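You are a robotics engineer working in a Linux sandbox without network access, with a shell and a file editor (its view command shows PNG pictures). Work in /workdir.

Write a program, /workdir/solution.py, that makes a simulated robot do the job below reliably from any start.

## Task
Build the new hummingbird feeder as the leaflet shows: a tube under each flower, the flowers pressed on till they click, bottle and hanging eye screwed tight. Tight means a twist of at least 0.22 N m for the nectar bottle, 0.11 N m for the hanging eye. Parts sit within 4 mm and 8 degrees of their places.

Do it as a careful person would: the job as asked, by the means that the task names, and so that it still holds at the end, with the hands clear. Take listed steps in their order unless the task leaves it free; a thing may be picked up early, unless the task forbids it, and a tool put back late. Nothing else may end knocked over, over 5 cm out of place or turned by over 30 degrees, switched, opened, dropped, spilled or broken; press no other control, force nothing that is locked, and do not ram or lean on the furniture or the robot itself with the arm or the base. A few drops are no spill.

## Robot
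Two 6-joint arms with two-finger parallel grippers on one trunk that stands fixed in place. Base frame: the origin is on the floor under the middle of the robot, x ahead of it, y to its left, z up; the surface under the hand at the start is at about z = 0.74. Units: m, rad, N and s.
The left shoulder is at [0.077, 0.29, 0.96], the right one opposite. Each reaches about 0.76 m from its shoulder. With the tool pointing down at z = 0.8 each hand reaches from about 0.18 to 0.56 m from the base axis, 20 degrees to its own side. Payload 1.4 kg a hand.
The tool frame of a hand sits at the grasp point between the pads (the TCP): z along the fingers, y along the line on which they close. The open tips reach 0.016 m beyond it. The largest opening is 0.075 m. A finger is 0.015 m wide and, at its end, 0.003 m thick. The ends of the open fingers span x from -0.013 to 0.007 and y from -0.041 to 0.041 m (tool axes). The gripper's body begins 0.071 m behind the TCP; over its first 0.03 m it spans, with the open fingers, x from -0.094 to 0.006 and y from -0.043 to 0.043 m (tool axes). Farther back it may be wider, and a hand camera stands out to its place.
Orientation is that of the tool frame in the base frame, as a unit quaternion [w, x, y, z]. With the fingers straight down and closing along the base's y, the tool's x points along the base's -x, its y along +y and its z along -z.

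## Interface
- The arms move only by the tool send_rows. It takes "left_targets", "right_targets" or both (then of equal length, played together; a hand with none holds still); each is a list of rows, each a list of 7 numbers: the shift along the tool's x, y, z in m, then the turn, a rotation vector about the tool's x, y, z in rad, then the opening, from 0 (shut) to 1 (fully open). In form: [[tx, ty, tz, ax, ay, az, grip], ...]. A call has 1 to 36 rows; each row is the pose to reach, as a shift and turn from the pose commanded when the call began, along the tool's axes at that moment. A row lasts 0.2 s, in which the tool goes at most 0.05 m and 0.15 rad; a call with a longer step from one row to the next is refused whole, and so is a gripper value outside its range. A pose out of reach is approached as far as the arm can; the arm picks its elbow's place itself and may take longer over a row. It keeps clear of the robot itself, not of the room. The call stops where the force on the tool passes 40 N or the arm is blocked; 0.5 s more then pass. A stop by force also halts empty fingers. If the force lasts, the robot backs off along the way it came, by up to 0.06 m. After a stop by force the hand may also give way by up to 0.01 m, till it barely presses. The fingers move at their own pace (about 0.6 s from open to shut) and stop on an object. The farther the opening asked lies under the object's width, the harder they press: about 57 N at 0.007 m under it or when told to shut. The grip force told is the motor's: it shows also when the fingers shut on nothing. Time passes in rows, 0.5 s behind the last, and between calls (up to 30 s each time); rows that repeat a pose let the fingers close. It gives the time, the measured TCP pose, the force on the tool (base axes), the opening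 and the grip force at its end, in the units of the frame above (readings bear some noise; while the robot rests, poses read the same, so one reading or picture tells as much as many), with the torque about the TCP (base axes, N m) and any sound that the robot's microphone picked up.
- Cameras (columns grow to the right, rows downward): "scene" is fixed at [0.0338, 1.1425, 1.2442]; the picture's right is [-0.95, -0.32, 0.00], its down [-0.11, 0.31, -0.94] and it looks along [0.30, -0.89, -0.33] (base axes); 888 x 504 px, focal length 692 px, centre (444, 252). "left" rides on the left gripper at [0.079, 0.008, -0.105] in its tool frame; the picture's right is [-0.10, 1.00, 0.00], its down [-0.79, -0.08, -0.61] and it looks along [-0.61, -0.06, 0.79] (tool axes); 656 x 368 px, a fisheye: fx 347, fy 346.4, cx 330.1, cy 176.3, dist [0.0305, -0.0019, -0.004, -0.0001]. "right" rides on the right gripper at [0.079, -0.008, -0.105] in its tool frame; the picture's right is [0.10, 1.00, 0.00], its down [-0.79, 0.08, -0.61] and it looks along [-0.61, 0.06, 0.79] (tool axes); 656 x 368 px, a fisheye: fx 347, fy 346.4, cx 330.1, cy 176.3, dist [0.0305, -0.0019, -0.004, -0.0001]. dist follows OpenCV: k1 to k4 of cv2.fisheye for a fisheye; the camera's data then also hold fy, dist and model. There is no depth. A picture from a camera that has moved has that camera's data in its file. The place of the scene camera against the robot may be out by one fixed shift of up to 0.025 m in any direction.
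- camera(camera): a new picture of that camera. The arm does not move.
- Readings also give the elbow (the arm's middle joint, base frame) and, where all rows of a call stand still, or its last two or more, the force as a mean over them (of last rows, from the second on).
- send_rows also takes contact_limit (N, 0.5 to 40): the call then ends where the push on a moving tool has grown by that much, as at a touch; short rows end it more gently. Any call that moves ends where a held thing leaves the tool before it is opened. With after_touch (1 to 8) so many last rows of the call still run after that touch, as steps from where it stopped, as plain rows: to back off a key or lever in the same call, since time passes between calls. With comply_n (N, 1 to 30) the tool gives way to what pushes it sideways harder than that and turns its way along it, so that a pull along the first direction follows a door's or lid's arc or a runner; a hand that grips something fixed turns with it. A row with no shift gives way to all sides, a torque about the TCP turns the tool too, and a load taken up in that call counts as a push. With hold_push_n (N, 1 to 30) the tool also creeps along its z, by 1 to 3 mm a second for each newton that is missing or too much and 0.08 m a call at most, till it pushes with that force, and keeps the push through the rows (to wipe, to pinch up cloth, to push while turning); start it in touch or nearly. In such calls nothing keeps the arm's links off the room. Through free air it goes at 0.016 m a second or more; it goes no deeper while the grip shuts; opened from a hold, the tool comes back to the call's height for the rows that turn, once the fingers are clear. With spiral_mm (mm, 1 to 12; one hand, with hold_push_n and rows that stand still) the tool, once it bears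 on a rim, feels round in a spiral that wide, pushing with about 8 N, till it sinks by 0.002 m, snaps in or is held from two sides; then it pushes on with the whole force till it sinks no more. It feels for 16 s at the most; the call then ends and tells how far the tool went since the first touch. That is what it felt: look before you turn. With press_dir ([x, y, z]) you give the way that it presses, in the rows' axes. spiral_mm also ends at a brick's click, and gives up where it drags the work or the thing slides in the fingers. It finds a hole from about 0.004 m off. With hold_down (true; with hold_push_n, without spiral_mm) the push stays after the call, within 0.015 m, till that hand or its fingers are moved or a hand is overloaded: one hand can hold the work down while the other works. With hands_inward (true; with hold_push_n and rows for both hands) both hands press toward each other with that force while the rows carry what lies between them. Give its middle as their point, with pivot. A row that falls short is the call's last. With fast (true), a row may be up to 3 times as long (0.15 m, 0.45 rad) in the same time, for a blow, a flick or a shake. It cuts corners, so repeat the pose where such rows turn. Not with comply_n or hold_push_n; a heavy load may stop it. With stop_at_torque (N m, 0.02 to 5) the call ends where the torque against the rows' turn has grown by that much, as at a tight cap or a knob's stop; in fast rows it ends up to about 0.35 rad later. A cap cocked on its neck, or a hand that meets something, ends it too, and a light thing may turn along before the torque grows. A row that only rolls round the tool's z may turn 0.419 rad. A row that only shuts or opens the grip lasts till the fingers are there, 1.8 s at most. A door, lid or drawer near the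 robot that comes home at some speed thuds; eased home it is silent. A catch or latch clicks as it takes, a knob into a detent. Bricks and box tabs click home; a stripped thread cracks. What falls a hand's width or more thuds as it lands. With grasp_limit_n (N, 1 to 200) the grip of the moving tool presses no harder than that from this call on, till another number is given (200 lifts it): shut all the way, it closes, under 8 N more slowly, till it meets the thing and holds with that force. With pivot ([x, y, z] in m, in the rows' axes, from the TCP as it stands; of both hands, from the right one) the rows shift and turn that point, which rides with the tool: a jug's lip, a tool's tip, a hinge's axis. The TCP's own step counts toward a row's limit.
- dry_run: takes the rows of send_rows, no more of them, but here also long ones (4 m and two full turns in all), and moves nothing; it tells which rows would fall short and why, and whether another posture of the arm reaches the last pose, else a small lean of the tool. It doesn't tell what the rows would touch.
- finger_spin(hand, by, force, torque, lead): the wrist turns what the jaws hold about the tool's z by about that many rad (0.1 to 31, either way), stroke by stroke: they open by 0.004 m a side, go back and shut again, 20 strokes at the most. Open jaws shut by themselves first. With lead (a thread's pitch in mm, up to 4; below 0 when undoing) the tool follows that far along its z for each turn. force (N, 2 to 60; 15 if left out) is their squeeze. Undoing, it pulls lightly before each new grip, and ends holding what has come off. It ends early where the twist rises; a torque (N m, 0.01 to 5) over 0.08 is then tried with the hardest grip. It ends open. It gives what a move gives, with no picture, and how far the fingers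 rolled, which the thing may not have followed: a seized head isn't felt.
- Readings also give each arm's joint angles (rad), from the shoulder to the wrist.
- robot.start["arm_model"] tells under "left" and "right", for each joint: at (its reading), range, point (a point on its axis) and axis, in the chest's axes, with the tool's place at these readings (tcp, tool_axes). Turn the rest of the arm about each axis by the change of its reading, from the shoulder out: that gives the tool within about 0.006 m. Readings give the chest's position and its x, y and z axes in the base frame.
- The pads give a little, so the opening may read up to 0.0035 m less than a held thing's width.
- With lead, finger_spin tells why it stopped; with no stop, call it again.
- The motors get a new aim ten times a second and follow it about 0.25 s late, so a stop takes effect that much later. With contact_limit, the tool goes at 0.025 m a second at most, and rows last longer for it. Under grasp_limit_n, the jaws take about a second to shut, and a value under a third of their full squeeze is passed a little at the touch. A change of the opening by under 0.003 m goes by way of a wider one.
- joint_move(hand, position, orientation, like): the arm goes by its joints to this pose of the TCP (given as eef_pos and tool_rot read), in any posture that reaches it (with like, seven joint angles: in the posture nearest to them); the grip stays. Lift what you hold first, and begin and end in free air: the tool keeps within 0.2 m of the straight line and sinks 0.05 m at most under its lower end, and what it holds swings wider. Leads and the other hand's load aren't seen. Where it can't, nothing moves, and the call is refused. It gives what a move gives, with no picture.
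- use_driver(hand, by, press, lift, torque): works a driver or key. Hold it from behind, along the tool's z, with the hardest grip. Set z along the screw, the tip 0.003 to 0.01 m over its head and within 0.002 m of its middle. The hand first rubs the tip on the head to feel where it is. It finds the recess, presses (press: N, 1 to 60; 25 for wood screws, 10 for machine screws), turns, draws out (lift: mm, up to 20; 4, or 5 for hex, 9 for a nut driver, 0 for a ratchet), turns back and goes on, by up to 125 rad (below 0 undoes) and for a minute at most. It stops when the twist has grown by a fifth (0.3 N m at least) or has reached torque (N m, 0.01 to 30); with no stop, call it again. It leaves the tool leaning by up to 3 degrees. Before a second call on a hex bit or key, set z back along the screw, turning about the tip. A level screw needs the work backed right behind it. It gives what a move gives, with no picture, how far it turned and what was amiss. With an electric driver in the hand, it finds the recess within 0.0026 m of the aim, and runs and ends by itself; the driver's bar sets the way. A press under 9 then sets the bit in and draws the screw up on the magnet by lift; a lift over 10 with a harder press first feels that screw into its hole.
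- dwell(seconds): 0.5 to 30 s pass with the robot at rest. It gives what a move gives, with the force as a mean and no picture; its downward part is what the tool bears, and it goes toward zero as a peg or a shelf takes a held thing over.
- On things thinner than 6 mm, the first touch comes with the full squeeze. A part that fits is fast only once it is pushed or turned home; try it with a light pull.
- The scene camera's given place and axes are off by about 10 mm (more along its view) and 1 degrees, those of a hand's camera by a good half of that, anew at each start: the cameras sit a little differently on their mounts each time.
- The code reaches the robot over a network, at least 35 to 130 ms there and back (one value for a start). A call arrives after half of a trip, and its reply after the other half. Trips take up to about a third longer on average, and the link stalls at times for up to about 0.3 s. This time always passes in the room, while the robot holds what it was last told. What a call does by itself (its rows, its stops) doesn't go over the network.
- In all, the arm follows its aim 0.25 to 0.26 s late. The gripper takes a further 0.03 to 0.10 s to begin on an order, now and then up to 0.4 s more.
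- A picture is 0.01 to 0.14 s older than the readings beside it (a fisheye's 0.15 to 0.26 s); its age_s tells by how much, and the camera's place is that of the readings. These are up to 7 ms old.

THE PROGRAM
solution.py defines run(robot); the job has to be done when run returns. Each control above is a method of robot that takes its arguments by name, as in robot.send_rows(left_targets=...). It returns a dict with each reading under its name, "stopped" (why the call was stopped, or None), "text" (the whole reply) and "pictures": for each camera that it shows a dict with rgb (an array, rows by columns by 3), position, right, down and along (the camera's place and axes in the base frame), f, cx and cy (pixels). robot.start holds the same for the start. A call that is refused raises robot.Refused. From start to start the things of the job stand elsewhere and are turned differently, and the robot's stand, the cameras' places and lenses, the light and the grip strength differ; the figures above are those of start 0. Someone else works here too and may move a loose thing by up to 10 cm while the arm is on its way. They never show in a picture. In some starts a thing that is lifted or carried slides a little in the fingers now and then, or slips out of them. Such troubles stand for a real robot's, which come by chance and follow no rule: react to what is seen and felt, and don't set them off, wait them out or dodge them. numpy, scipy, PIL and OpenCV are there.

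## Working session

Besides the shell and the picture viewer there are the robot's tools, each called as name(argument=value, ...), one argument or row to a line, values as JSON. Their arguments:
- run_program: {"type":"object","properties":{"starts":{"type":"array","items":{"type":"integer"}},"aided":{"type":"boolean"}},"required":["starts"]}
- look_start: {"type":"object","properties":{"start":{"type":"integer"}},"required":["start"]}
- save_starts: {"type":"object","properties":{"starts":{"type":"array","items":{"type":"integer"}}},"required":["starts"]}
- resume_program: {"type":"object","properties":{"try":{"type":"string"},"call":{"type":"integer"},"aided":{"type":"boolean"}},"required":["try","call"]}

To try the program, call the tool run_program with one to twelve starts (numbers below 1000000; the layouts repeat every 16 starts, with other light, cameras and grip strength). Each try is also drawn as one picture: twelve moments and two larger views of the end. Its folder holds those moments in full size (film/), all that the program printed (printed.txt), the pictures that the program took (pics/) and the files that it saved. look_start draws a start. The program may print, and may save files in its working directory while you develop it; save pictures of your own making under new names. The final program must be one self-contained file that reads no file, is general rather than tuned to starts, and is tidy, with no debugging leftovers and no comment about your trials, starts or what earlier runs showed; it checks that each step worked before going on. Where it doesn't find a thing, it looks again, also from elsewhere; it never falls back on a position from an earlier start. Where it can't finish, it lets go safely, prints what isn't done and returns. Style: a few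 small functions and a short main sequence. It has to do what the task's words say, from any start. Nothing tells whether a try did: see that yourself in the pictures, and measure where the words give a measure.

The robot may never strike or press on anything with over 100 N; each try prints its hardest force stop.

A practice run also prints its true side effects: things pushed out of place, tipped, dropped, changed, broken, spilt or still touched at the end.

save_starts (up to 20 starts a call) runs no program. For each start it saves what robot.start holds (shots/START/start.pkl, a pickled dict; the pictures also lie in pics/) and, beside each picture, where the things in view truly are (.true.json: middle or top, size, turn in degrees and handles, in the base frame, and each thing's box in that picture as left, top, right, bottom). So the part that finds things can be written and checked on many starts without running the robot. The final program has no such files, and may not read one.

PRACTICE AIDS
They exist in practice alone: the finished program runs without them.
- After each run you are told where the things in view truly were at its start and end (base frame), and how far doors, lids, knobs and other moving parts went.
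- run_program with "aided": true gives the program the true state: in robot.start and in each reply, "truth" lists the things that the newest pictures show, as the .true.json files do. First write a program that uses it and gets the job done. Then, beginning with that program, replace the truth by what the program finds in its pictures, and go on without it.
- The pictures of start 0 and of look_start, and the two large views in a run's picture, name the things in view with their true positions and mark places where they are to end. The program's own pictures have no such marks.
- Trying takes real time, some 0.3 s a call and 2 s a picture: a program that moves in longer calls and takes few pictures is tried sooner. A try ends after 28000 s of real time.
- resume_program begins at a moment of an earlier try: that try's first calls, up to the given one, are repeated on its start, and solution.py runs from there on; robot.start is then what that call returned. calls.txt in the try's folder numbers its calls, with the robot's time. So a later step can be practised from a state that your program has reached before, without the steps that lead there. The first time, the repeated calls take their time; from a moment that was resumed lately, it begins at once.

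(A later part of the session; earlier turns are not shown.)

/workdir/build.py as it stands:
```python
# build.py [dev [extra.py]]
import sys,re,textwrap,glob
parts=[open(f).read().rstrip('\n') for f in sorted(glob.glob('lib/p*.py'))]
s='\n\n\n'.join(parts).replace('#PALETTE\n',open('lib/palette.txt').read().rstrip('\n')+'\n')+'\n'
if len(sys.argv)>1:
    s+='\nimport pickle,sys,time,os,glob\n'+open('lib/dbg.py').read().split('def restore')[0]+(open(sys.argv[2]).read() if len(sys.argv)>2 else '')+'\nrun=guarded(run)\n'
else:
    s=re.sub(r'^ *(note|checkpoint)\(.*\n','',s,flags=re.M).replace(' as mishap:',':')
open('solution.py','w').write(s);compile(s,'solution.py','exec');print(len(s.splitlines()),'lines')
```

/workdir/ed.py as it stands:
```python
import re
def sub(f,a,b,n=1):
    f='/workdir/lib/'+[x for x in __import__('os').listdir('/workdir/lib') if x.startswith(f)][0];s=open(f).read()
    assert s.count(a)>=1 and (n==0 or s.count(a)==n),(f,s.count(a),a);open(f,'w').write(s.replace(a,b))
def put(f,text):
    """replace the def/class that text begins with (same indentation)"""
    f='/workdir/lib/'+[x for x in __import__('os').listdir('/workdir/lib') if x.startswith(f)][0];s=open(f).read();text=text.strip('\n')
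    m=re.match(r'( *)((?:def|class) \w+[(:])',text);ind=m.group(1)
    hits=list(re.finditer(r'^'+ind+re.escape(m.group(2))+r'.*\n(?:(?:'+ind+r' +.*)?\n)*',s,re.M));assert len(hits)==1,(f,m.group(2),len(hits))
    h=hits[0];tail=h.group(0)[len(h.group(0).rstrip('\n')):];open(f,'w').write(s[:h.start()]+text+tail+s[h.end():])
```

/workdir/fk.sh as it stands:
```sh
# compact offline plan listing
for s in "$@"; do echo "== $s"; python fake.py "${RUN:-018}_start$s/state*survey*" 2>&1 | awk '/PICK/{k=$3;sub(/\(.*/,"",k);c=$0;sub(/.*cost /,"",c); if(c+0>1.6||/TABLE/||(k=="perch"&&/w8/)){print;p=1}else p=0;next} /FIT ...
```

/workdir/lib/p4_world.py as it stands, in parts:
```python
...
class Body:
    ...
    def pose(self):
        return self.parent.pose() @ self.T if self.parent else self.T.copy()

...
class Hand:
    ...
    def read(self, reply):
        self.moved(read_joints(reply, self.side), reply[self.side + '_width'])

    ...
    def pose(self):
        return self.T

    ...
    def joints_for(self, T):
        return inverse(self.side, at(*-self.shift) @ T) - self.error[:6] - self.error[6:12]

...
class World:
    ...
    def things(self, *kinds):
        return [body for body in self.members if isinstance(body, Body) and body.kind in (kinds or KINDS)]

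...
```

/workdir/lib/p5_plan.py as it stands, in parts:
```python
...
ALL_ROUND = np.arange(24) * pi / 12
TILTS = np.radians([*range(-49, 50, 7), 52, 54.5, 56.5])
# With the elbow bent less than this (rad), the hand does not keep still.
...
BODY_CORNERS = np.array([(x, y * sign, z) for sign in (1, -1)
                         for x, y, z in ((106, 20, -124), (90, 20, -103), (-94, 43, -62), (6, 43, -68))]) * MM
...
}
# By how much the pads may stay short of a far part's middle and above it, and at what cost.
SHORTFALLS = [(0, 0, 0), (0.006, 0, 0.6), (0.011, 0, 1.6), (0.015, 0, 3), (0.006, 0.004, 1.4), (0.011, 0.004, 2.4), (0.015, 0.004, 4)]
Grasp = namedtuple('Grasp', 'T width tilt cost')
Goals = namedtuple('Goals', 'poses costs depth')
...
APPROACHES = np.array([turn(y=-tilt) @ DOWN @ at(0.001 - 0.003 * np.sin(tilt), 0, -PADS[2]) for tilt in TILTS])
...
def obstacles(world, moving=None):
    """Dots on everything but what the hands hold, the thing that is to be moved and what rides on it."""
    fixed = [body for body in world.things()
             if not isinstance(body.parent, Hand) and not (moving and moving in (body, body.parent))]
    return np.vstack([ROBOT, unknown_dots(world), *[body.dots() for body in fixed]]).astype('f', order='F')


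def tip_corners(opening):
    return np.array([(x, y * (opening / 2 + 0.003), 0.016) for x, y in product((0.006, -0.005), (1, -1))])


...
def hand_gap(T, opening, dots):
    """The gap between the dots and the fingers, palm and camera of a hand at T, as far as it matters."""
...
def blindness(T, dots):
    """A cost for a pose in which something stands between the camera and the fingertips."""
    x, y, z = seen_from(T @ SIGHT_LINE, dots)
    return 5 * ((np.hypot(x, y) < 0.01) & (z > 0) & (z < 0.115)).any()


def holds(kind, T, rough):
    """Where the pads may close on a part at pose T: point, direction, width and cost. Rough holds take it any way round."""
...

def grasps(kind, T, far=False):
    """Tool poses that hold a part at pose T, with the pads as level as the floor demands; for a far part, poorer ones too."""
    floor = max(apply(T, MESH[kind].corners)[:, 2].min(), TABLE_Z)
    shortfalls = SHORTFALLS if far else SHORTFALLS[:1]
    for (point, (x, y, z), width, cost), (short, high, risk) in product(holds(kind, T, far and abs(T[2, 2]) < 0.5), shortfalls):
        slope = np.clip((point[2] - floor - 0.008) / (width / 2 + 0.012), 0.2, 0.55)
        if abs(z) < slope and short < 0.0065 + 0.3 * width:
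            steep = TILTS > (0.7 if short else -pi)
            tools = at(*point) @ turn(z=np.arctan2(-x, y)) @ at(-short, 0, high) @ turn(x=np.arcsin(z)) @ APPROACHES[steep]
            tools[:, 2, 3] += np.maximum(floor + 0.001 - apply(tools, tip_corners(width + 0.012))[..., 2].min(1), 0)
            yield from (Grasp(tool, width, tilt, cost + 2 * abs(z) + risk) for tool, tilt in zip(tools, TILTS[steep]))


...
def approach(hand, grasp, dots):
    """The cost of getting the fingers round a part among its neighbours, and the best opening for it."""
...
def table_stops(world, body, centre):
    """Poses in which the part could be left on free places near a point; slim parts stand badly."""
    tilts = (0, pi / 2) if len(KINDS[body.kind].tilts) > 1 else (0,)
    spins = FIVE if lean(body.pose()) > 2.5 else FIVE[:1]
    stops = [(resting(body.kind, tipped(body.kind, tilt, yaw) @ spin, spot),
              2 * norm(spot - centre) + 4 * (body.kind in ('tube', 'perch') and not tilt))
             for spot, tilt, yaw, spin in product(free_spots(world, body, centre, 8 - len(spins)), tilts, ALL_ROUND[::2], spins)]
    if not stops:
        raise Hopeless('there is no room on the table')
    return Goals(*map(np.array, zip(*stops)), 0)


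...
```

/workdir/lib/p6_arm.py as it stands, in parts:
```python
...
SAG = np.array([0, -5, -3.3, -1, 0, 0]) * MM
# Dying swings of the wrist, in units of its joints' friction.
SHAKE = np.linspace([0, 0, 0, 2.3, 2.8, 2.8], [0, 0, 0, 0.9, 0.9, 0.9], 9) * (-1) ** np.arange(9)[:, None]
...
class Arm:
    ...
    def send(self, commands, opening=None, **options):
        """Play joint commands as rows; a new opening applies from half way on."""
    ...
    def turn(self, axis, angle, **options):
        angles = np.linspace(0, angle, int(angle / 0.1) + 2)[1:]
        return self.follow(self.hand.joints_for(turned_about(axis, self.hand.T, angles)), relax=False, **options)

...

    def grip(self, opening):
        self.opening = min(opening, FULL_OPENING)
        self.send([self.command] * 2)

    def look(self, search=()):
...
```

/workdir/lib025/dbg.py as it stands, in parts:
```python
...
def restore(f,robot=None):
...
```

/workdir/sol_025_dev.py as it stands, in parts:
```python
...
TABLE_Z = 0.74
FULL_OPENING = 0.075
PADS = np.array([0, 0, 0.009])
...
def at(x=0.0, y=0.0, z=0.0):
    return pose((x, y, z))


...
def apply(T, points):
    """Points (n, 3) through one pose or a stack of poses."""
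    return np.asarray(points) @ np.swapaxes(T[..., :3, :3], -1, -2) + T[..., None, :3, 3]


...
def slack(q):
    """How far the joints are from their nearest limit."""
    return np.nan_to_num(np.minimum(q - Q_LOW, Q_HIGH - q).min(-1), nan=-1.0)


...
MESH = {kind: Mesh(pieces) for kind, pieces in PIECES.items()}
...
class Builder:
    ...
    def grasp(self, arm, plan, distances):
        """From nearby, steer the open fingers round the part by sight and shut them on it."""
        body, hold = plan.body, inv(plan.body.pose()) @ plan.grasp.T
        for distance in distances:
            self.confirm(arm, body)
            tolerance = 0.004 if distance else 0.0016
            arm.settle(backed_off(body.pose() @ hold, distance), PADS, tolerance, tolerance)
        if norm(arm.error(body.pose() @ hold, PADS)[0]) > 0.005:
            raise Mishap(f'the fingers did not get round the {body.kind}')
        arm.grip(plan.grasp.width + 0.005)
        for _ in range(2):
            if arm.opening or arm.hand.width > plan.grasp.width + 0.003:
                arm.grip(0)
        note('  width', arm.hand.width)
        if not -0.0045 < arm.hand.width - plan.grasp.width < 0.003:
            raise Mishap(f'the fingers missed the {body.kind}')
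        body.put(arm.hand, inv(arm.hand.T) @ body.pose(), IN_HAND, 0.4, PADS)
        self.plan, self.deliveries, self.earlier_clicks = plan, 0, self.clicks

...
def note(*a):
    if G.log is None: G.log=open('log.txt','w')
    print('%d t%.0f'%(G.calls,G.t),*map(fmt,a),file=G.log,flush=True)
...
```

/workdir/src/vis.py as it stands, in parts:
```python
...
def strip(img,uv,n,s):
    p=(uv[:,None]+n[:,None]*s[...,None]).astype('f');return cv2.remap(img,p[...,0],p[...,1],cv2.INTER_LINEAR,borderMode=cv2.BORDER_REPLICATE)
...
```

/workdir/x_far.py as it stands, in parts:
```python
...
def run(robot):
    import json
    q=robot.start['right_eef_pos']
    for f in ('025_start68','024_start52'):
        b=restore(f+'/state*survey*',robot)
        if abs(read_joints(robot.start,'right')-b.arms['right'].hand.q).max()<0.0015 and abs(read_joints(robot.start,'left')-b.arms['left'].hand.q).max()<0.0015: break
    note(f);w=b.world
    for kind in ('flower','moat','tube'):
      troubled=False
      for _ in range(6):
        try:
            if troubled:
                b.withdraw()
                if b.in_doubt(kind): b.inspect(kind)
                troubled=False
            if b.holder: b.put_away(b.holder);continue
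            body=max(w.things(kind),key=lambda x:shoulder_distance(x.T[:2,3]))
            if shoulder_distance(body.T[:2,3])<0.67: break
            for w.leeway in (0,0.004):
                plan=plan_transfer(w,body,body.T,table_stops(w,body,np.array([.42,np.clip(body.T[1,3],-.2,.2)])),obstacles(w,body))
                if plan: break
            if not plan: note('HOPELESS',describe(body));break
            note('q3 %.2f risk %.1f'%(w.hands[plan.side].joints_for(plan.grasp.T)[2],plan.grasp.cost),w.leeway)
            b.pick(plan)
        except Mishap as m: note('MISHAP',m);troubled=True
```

resume_program(
  try="025_start68",
  call=30,
  aided=true,
)

```text
start 68: the program ran to its end; ended at 94 s after 28 calls; force stops 0; side effects: none; picture: runs/032_start68/film.png
truly, at the start (base frame, m): feeder basin middle [0.493, -0.132, 0.773], turned -82.0 degrees; feeder cover middle [0.573, 0.111, 0.751], turned 106.0 degrees; feed tube middle [0.718, 0.262, 0.756], turned -76.0 degrees; feeder perch middle [0.426, -0.351, 0.765], turned -95.0 degrees; feed tube middle [0.714, 0.122, 0.756], turned 144.0 degrees; feeder perch middle [0.422, -0.396, 0.765], turned -95.0 degrees; feed tube middle [0.351, 0.166, 0.756], turned 141.0 degrees; feeder perch middle [0.418, -0.442, 0.765], turned -95.0 degrees; feed tube middle [0.653, -0.045, 0.756], turned -177.0 degrees; feeder perch middle [0.414, -0.488, 0.765], turned -95.0 degrees; feed tube middle [0.339, -0.134, 0.756], turned 2.0 degrees; feeder perch middle [0.409, -0.534, 0.765], turned -95.0 degrees; seal ring middle [0.702, 0.351, 0.743], turned -156.0 degrees; ant moat middle [0.768, 0.203, 0.753], turned -172.0 degrees; feeder flower middle [0.701, -0.281, 0.75], turned 141.0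 degrees; feeder flower middle [0.755, -0.449, 0.75], turned 103.0 degrees
truly, at the end (base frame, m): feeder basin middle [0.493, -0.132, 0.773], turned -82.0 degrees; feeder cover middle [0.573, 0.111, 0.751], turned 106.0 degrees; feed tube middle [0.718, 0.262, 0.756], turned -76.0 degrees; feeder perch middle [0.426, -0.351, 0.765], turned -95.0 degrees; feed tube middle [0.714, 0.122, 0.756], turned 144.0 degrees; feeder perch middle [0.422, -0.396, 0.765], turned -95.0 degrees; feed tube middle [0.351, 0.166, 0.756], turned 141.0 degrees; feeder perch middle [0.418, -0.442, 0.765], turned -95.0 degrees; feed tube middle [0.653, -0.045, 0.756], turned -177.0 degrees; feeder perch middle [0.414, -0.488, 0.765], turned -95.0 degrees; feed tube middle [0.339, -0.134, 0.756], turned 2.0 degrees; feeder perch middle [0.409, -0.534, 0.765], turned -95.0 degrees; seal ring middle [0.702, 0.351, 0.743], turned -156.0 degrees; ant moat middle [0.768, 0.203, 0.753], turned -172.0 degrees; feeder flower middle [0.701, -0.281, 0.75], turned 141.0 degrees; feeder flower middle [0.755, -0.449, 0.75], turned 103.0 degrees
z42 tip 45.0 cam 43.5 corners [28.6 32.8 28.6 32.8] gap 16.1 [  2.  -1. -13.] [-0.  0.  0.]
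z39 tip 39.8 cam 38.3 corners [23.3 27.5 23.4 27.5] gap 11.1 [-4.  1. -8.] [-5.  1.  0.]
z36 tip 39.1 cam 36.9 corners [21.9 26.1 21.8 26.1] gap 9.5 [-2.  2. -7.] [ 2. -0. -0.]
z33 tip 35.3 cam 33.6 corners [18.5 22.7 18.5 22.7] gap 6.7 [-1. -1. -9.] [ 1. -0.  0.]
z30 tip 32.8 cam 30.2 corners [14.9 19.3 14.9 19.3] gap 3.4 [  6. -15.   3.] [ 3. -0. -1.]
z27 tip 28.8 cam 26.2 corners [10.9 15.3 11.  15.3] gap -0.7 [  1. -10.   3.] [-2.  0.  0.]
z24 tip 23.6 cam 21.9 corners [ 6.8 11.   6.8 11. ] gap -4.5 [  0. -13.  -1.] [-4.  1.  0.]
z21 tip 24.3 cam 22.0 corners [ 6.7 11.1  6.7 11.1] gap -4.7 [ 3. -8. -2.] [-2.  1.  1.]
z18 tip 25.0 cam 22.1 corners [ 6.8 11.2  6.7 11.2] gap -4.8 [10. -9. -4.] [-2. -0.  1.]
z15 tip 25.4 cam 22.0 corners [ 6.6 11.1  6.6 11.1] gap -5.1 [14. -6. -8.] [-6.  1.  4.]
z12 tip 26.5 cam 22.0 corners [ 6.2 11.   6.3 11. ] gap -5.9 [ 13.   8. -11.] [ 1. -0.  4.]
z9 tip 26.5 cam 21.9 corners [ 6.1 10.9  6.1 10.9] gap -6.1 [ 20.   4. -15.] [-7.  2.  5.]
```

```bash
cd /workdir && python - <<'E'
from ed import *
put('p5','''def grasps(kind, T, far=False):
    """Tool poses that hold a part at pose T, with the pads as level as the floor demands; for a far part, poorer ones too."""
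    floor = max(apply(T, MESH[kind].corners)[:, 2].min(), TABLE_Z)
    shortfalls = SHORTFALLS if far else SHORTFALLS[:1]
    for (point, (x, y, z), width, cost), (short, high) in product(holds(kind, T, far and abs(T[2, 2]) < 0.5), shortfalls):
        slope = np.clip((point[2] - floor - 0.008) / (width / 2 + 0.012), 0.2, 0.55)
        if abs(z) < slope and short < 0.0065 + 0.19 * width:
            steep, cost = TILTS > (0.7 if short else -pi), cost + 2 * abs(z) + (125 * short) ** 2 + 250 * high
            tools = at(*point) @ turn(z=np.arctan2(-x, y)) @ at(-short, 0, high) @ turn(x=np.arcsin(z)) @ APPROACHES[steep]
            tools[:, 2, 3] += np.maximum(floor + 0.001 - apply(tools, tip_corners(width + 0.012))[..., 2].min(1), 0)
            yield from (Grasp(tool, width, tilt, short, cost) for tool, tilt in zip(tools, TILTS[steep]))
''')
sub('p5','''# By how much the pads may stay short of a far part's middle and above it, and at what cost.
SHORTFALLS = [(0, 0, 0), (0.006, 0, 0.6), (0.011, 0, 1.6), (0.015, 0, 3), (0.006, 0.004, 1.4), (0.011, 0.004, 2.4), (0.015, 0.004, 4)]
Grasp = namedtuple('Grasp', 'T width tilt cost')''','''# By how much the pads may stay short of a far part's middle, and above it.
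SHORTFALLS = [(0, 0), *product((0.006, 0.009, 0.012), (0, 0.0025))]
Grasp = namedtuple('Grasp', 'T width tilt short cost')''')
sub('p5','52, 54.5, 56.5]','51.5, 53, 54.5, 56.5]')
sub('p5','''              2 * norm(spot - centre) + 4 * (body.kind in ('tube', 'perch') and not tilt))''','''              2 * norm(spot - centre) + (4 * (not tilt) if body.kind in ('tube', 'perch') else tilt))''')
sub('p6','''    def grip(self, opening):
        self.opening = min(opening, FULL_OPENING)
        self.send([self.command] * 2)
''','''    def grip(self, opening, force=200):
        self.opening = min(opening, FULL_OPENING)
        self.send([self.command] * 2, grasp_limit_n=force)
''')
sub('p7','''PADS)[0]) > 0.005:''','''PADS)[0]) > 0.005 - plan.grasp.short / 6:''')
sub('p7','''                arm.grip(0)
        note('  width',''','''                arm.grip(0, GENTLE if plan.grasp.short else FIRM)
        note('  width',''')
sub('p6','force=200','force=FIRM')
sub('p6','''# Dying swings''','''# Limits of the grip (N); a part that is held by its edge would shoot out of a firm one.
FIRM, GENTLE = 200, 6
# Dying swings''')
E
python build.py dev x_far.py; RUN=025 sh fk.sh 68 | grep -A1 -E "flower|moat"
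```

```text
2063 lines
175 t9 PICK flower(702 -282 749 l0 h51 c2) right tilt 42 w30 o49 cost 2.3 
181 t10 FIT [391.3 -155.0] right tilt 42 r356 q3 2.54 q5 0.2 q6 0.2
189 t10 PICK flower(757 -450 749 l0 h86 c2) right tilt 53 w30 o49 cost 13.6 TO TABLE
195 t11 SET [435.0 -255.0] lean 0 right tilt 53 r359 q3 2.71 q5 0.0 q6 0.1
365 t13 PICK moat(770 203 753 l0 h1 c2) left tilt 54 w52 o70 cost 2.9 TO TABLE
372 t15 SET [500.0 240.0] lean 0 left tilt 54 r438 q3 2.44 q5 0.4 q6 0.3
```

resume_program(
  try="025_start68",
  call=30,
  aided=true,
)

```text
start 68: the program ran to its end; ended at 260 s after 120 calls; force stops 0; side effects: none; picture: runs/033_start68/film.png
truly, at the start (base frame, m): feeder basin middle [0.493, -0.132, 0.773], turned -82.0 degrees; feeder cover middle [0.573, 0.111, 0.751], turned 106.0 degrees; feed tube middle [0.718, 0.262, 0.756], turned -76.0 degrees; feeder perch middle [0.426, -0.351, 0.765], turned -95.0 degrees; feed tube middle [0.714, 0.122, 0.756], turned 144.0 degrees; feeder perch middle [0.422, -0.396, 0.765], turned -95.0 degrees; feed tube middle [0.351, 0.166, 0.756], turned 141.0 degrees; feeder perch middle [0.418, -0.442, 0.765], turned -95.0 degrees; feed tube middle [0.653, -0.045, 0.756], turned -177.0 degrees; feeder perch middle [0.414, -0.488, 0.765], turned -95.0 degrees; feed tube middle [0.339, -0.134, 0.756], turned 2.0 degrees; feeder perch middle [0.409, -0.534, 0.765], turned -95.0 degrees; seal ring middle [0.702, 0.351, 0.743], turned -156.0 degrees; ant moat middle [0.768, 0.203, 0.753], turned -172.0 degrees; feeder flower middle [0.701, -0.281, 0.75], turned 141.0 degrees; feeder flower middle [0.755, -0.449, 0.75], turned 103.0 degrees
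truly, at the end (base frame, m): feeder basin middle [0.493, -0.132, 0.773], turned -82.0 degrees; feeder cover middle [0.573, 0.111, 0.751], turned 106.0 degrees; feed tube middle [0.718, 0.262, 0.756], turned -76.0 degrees; feeder perch middle [0.426, -0.351, 0.765], turned -95.0 degrees; feed tube middle [0.73, 0.116, 0.746], turned 157.0 degrees; feeder perch middle [0.422, -0.396, 0.765], turned -95.0 degrees; feed tube middle [0.351, 0.166, 0.756], turned 141.0 degrees; feeder perch middle [0.418, -0.442, 0.765], turned -95.0 degrees; feed tube middle [0.653, -0.045, 0.756], turned -177.0 degrees; feeder perch middle [0.414, -0.488, 0.765], turned -95.0 degrees; feed tube middle [0.339, -0.134, 0.756], turned 2.0 degrees; feeder perch middle [0.409, -0.534, 0.765], turned -95.0 degrees; seal ring middle [0.702, 0.351, 0.743], turned -156.0 degrees; ant moat middle [0.743, 0.15, 0.753], turned -175.0 degrees; feeder flower middle [0.701, -0.281, 0.75], turned 141.0 degrees; feeder flower middle [0.755, -0.449, 0.75], turned 103.0 degrees
```

```bash
cd /workdir && cat runs/033*/log.txt | cut -c1-150; grep SURVEY runs/024_start52/log.txt | cut -c1-20
```

```text
30 t0 024_start52
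30 t0 q3 0.43 risk 2.9 0
30 t0 PICK flower(756 -451 749 l0 h85 c2) right tilt 52 w30 o49 cost 13.9 TO TABLE
45 t83 MISHAP the fingers did not get round the flower
46 t86 HOPELESS flower(762 -450 749 l0 h85 c2)
46 t86 q3 0.82 risk 0.0 0
46 t86 PICK moat(772 205 753 l0 h-1 c2) left tilt 54 w52 o70 cost 1.6 TO TABLE
52 t100 MISHAP the moat does not show where it was
53 t104 q3 0.73 risk 0.0 0
53 t104 PICK moat(770 205 753 l0 h5 c1) left tilt 53 w52 o70 cost 2.3 TO TABLE
66 t121 MISHAP the moat does not show where it was
73 t137 q3 0.72 risk 0.0 0
73 t137 PICK moat(772 203 753 l0 h5 c1) left tilt 56 w52 o70 cost 3.5 TO TABLE
87 t160   width 11.8
87 t160 MISHAP the fingers missed the moat
89 t164 q3 0.72 risk 0.0 0
89 t164 PICK moat(773 203 753 l0 h5 c2) left tilt 54 w52 o70 cost 4.4 TO TABLE
103 t183 MISHAP the fingers did not get round the moat
104 t186 q3 0.74 risk 0.6 0
104 t186 PICK moat(774 204 753 l0 h5 c2) left tilt 54 w52 o70 cost 5.4 TO TABLE
117 t206 MISHAP the fingers did not get round the moat
118 t209 q3 0.78 risk 0.6 0
118 t209 PICK moat(773 202 753 l0 h5 c2) left tilt 56 w52 o70 cost 6.3 TO TABLE
130 t227   width 12.4
130 t227 MISHAP the fingers missed the moat
130 t227 q3 1.00 risk 0.6 0
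130 t227 PICK tube(718 126 756 l0 h2 c2) left tilt 49 w14 o46 cost 2.9 TO TABLE
144 t248   width 0.0
144 t248 MISHAP the fingers missed the tube
146 t252 q3 1.11 risk 0.6 0
146 t252 PICK tube(715 121 756 l0 h2 c2) left tilt 52 w14 o46 cost 5.1 TO TABLE
149 t256 MISHAP the tube does not show where it was
150 t260 HOPELESS tube(734 116 746 l83 h-11 c1)
150 t260 cpu 7
30 t52 SURVEY {} bas
```

```bash
cd /workdir && python - <<'E'
s=open('x_far.py').read()
a=s.index("    import json");b=s.index("    note(f)")
s=s[:a]+"    f=open('/workdir/which').read().strip();b=restore(f+'/state*survey*',robot)\n"+s[b:]
open('x_far.py','w').write(s)
E
echo 025_start68 > which; python build.py dev x_far.py; cat > t5.py <<'E'
from fake import *
for st in ('025_start68','024_start52'):
  b=restore(st+'/state*survey*',Rb);w=b.world
  body=max(w.things('flower'),key=lambda b:b.T[0,3]);h=w.hands['right'];dots=obstacles(w,body)
  O=list(grasps(body.kind,body.pose(),True));Q=h.joints_for(np.array([g.T for g in O]))
  for i in np.argsort(-np.nan_to_num(Q[:,2])):
    g=O[i];o=g.width+.013
    if slack(Q[i])>0 and Q[i,2]>.4 and hand_gap(g.T,o,dots)>-.006:
        print('q3 %.2f tilt %.1f s%.0f z%.1f c%.1f'%(Q[i,2],np.degrees(g.tilt),g.short*1000,apply(g.T,[PADS])[0,2]*1000-740,g.cost),'gap %.1f'%(1000*hand_gap(g.T,o,dots)),'tab %.1f'%(1000*(apply(g.T,BODY_CORNERS)[1,2]-TABLE_Z)),blindness(g.T,dots),'%.1f'%approach(h,g,dots)[0])
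E
python t5.py
```

```text
2059 lines
q3 0.65 tilt 54.5 s12 z17.7 c2.9 gap -4.1 tab 9.4 5 inf
q3 0.63 tilt 54.5 s12 z17.7 c3.4 gap -4.3 tab 9.4 5 inf
q3 0.59 tilt 54.5 s9 z17.7 c1.9 gap -4.2 tab 9.4 5 inf
q3 0.57 tilt 54.5 s9 z17.7 c2.4 gap -4.2 tab 9.4 5 inf
q3 0.55 tilt 53.0 s12 z17.6 c2.9 gap 0.0 tab 13.1 5 inf
q3 0.54 tilt 53.0 s12 z15.1 c2.3 gap -2.5 tab 10.6 5 inf
q3 0.53 tilt 53.0 s12 z17.6 c3.4 gap 0.0 tab 13.1 5 inf
q3 0.52 tilt 53.0 s12 z15.1 c2.8 gap -2.4 tab 10.6 5 inf
q3 0.51 tilt 54.5 s6 z17.7 c1.2 gap -4.3 tab 9.4 5 inf
q3 0.49 tilt 54.5 s6 z17.7 c1.7 gap -4.3 tab 9.4 5 inf
q3 0.46 tilt 53.0 s9 z17.6 c1.9 gap -0.0 tab 13.1 5 inf
q3 0.46 tilt 53.0 s9 z15.1 c1.3 gap -2.5 tab 10.6 5 inf
q3 0.43 tilt 53.0 s9 z17.6 c2.4 gap 0.1 tab 13.1 5 inf
q3 0.43 tilt 53.0 s9 z15.1 c1.8 gap -2.4 tab 10.6 5 inf
q3 0.67 tilt 54.5 s12 z17.7 c2.9 gap -4.0 tab 9.4 5 inf
q3 0.65 tilt 54.5 s12 z17.7 c3.4 gap -4.2 tab 9.4 5 inf
q3 0.61 tilt 54.5 s9 z17.7 c1.9 gap -4.1 tab 9.4 5 inf
q3 0.59 tilt 54.5 s9 z17.7 c2.4 gap -4.2 tab 9.4 5 inf
q3 0.58 tilt 53.0 s12 z17.6 c2.9 gap 0.2 tab 13.1 5 inf
q3 0.57 tilt 53.0 s12 z15.1 c2.3 gap -2.3 tab 10.6 5 inf
q3 0.55 tilt 53.0 s12 z17.6 c3.4 gap 0.1 tab 13.1 5 inf
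q3 0.55 tilt 53.0 s12 z15.1 c2.8 gap -2.4 tab 10.6 5 inf
q3 0.54 tilt 54.5 s6 z17.7 c1.2 gap -4.2 tab 9.4 5 inf
q3 0.51 tilt 54.5 s6 z17.7 c1.7 gap -4.3 tab 9.4 5 inf
q3 0.50 tilt 53.0 s9 z17.6 c1.9 gap 0.1 tab 13.1 5 inf
q3 0.49 tilt 53.0 s9 z15.1 c1.3 gap -2.4 tab 10.6 5 inf
q3 0.46 tilt 53.0 s9 z17.6 c2.4 gap 0.1 tab 13.1 5 inf
q3 0.46 tilt 53.0 s9 z15.1 c1.8 gap -2.4 tab 10.6 5 inf
q3 0.43 tilt 51.5 s12 z17.5 c2.9 gap 4.0 tab 16.8 5 6.3
q3 0.43 tilt 51.5 s12 z15.0 c2.3 gap 1.5 tab 14.3 5 7.3
```

```bash
cd /workdir && ls && wc -l lib/*.py && cat lib/p1_base.py
```

```text
__pycache__
bias.py
build.py
c0.py
carve.py
cm.py
d1.py
d2.py
d3.py
dev_dither.py
dev_exp.py
dev_full.py
di.py
di2.py
e.py
ed.py
err.pkl
f1.pkl
fake.py
finger.pkl
fit1.py
fitfinger.py
fitlib.py
fk.sh
fl.py
fq.py
fr.py
fr2.py
fr3.py
ft.py
k0.py
kp.py
lay.py
lib
lib018
lib023
lib025
load.py
m1.py
m2.py
mo.py
mont.py
mv.py
osc.py
pal0.py
pal1.py
par.pkl
ph.py
pics
rec.pkl
rec0.pkl
rep.sh
rl.py
roc.py
roc2.py
runs
s1.py
s2.py
s3.py
s4.py
s5.py
s6.py
s7.py
sc.py
shapefit.py
shots
sol_025_dev.py
solution.py
src
stall.py
start0
sv.py
t1.py
t2.py
t3.py
t4.py
t5.py
t6.py
tab.py
top.log
tr.py
v
view.py
which
x_cam.py
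x_far.py
x_osc.py
zb.py
   103 lib/dbg.py
   150 lib/p1_base.py
   151 lib/p2_shapes.py
   180 lib/p3_camera.py
   403 lib/p4_world.py
   342 lib/p5_plan.py
   149 lib/p6_arm.py
   541 lib/p7_job.py
  2019 total
"""Builds the hummingbird feeder with two arms, guided by the hand cameras."""
from collections import namedtuple
from contextlib import suppress
from functools import reduce
from itertools import product

import cv2
import numpy as np
from numpy import pi
from numpy.linalg import inv, norm
from scipy.spatial.transform import Rotation

cv2.setNumThreads(1)


class Mishap(Exception):
    """A step did not work out."""


class Hopeless(Exception):
    """A step cannot be done at all."""


# ---------------------------------------------------------------- geometry

TABLE_Z = 0.74
FULL_OPENING = 0.075
PADS = np.array([0, 0, 0.009])
MM = 0.001


def rot(vector):
    return cv2.Rodrigues(np.array(vector, float))[0]


def rotvec(R):
    return Rotation.from_matrix(R[..., :3, :3]).as_rotvec()


def pose(position=(0, 0, 0), R=np.eye(3)):
    T = np.eye(4)
    T[:3, :3], T[:3, 3] = R, position
    return T


def at(x=0.0, y=0.0, z=0.0):
    return pose((x, y, z))


def turn(x=0.0, y=0.0, z=0.0):
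    return pose(R=rot((x, y, z)))


def apply(T, points):
    """Points (n, 3) through one pose or a stack of poses."""
    return np.asarray(points) @ np.swapaxes(T[..., :3, :3], -1, -2) + T[..., None, :3, 3]


def unit(v):
    return v / np.maximum(norm(v, axis=-1, keepdims=True), 1e-12)


def skew(v):
    return np.cross(np.eye(3), np.asarray(v)[..., None, :])


def wrap(angle, period=2 * pi):
    return (angle + period / 2) % period - period / 2


def heading(T):
    """The turn of a pose about the vertical."""
    return np.arctan2(T[1, 0] - T[0, 1], T[0, 0] + T[1, 1])


def upright(T):
    return at(*T[:3, 3]) @ turn(z=heading(T))


def lean(T):
    return np.arccos(np.clip(T[2, 2], -1, 1))


# ---------------------------------------------------------------- kinematics

SHOULDER = {'left': np.array([0.06, 0.3, 0.96]), 'right': np.array([0.06, -0.3, 0.96])}
AXES = np.array([[0, 0, 1], [0, 1, 0], [0, 1, 0], [0, 1, 0], [0, 0, -1], [1, 0, 0]], float)
LINKS = np.array([[0.02, 0, 0], [0, 0, 0.264], [0.245, 0, 0.06], [0.074, 0, 0], [0, 0, 0], [0.1663, 0, -0.044]])
Q_LOW = np.array([-2.58, -1.536, 0.035, -1.536, -1.536, -2.059])
Q_HIGH = np.array([2.58, 2.059, 3.054, 1.536, 1.536, 2.059])
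FLANGE = rot((0, pi / 2, 0))
DOWN = turn(y=pi)


def chain(side, q):
    """The tool's pose, and a point and the direction of each joint's axis."""
    p, R, points, axes = SHOULDER[side], np.eye(3), [], []
    for axis, angle, link in zip(AXES, q - np.array([0, 0, pi / 2, 0, 0, 0]), LINKS):
        points.append(p)
        axes.append(R @ axis)
        R = R @ rot(axis * angle)
        p = p + R @ link
    return pose(p, R @ FLANGE), np.array(points), np.array(axes)


def forward(side, q):
    return chain(side, q)[0]


def jacobian(side, q, point):
    """Shift of a point that rides with the tool, and the tool's turn, for each joint."""
    _, points, axes = chain(side, q)
    return np.vstack([np.cross(axes, point - points).T, axes.T])


def inverse(side, T):
    """Joint angles for one tool pose or a stack; NaN where it is too far."""
    R = T[..., :3, :3] @ FLANGE.T
    x, y, z = np.moveaxis(T[..., :3, 3] - R @ LINKS[5] - SHOULDER[side], -1, 0)
    swing = np.arctan2(y, x)
    c, s = np.cos(swing)[..., None], np.sin(swing)[..., None]
    ahead, aside = c * R[..., 0, :] + s * R[..., 1, :], c * R[..., 1, :] - s * R[..., 0, :]
    pitch = np.arctan2(-R[..., 2, 0], ahead[..., 0])
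    r = np.hypot(x, y) - LINKS[0, 0] - LINKS[3, 0] * np.cos(pitch)
    z = z + LINKS[3, 0] * np.sin(pitch)
    upper, fore = norm(LINKS[1:3], axis=1)
    bend = (r * r + z * z - upper ** 2 - fore ** 2) / (2 * upper * fore)
    bend = np.arccos(np.where(abs(bend) <= 1, bend, np.nan))
    shoulder = np.arctan2(r, z) - np.arctan2(fore * np.sin(bend), upper + fore * np.cos(bend))
    elbow = bend + np.arctan2(LINKS[2, 2], LINKS[2, 0])
    return np.stack([swing, shoulder, elbow, pitch - shoulder - elbow + pi / 2,
                     -np.arcsin(np.clip(aside[..., 0], -1, 1)), np.arctan2(-aside[..., 2], aside[..., 1])], -1)


def slack(q):
    """How far the joints are from their nearest limit."""
    return np.nan_to_num(np.minimum(q - Q_LOW, Q_HIGH - q).min(-1), nan=-1.0)


def read_joints(reply, side):
    """The joint readings, sharpened by the less noisy reading of the tool's pose."""
    q = np.array(reply[side + '_joint angles'], float)[[0, 1, 3, 4, 5, 6]] - [0, 0, 0, 0, pi / 2, 0]
    if side == 'left':
        q[[0, 4, 5]] *= -1
    T = forward(side, q)
    R = Rotation.from_quat(np.roll(reply[side + '_tool_rot'], -1)).as_matrix()
    error = np.r_[reply[side + '_eef_pos'] - T[:3, 3], rotvec(R @ T[:3, :3].T)]
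    weight = np.repeat([7.0, 0.6], 3)
    J = jacobian(side, q, T[:3, 3]) * weight[:, None]
    return q + np.linalg.solve(J.T @ J + np.eye(6), J.T @ (error * weight))
```

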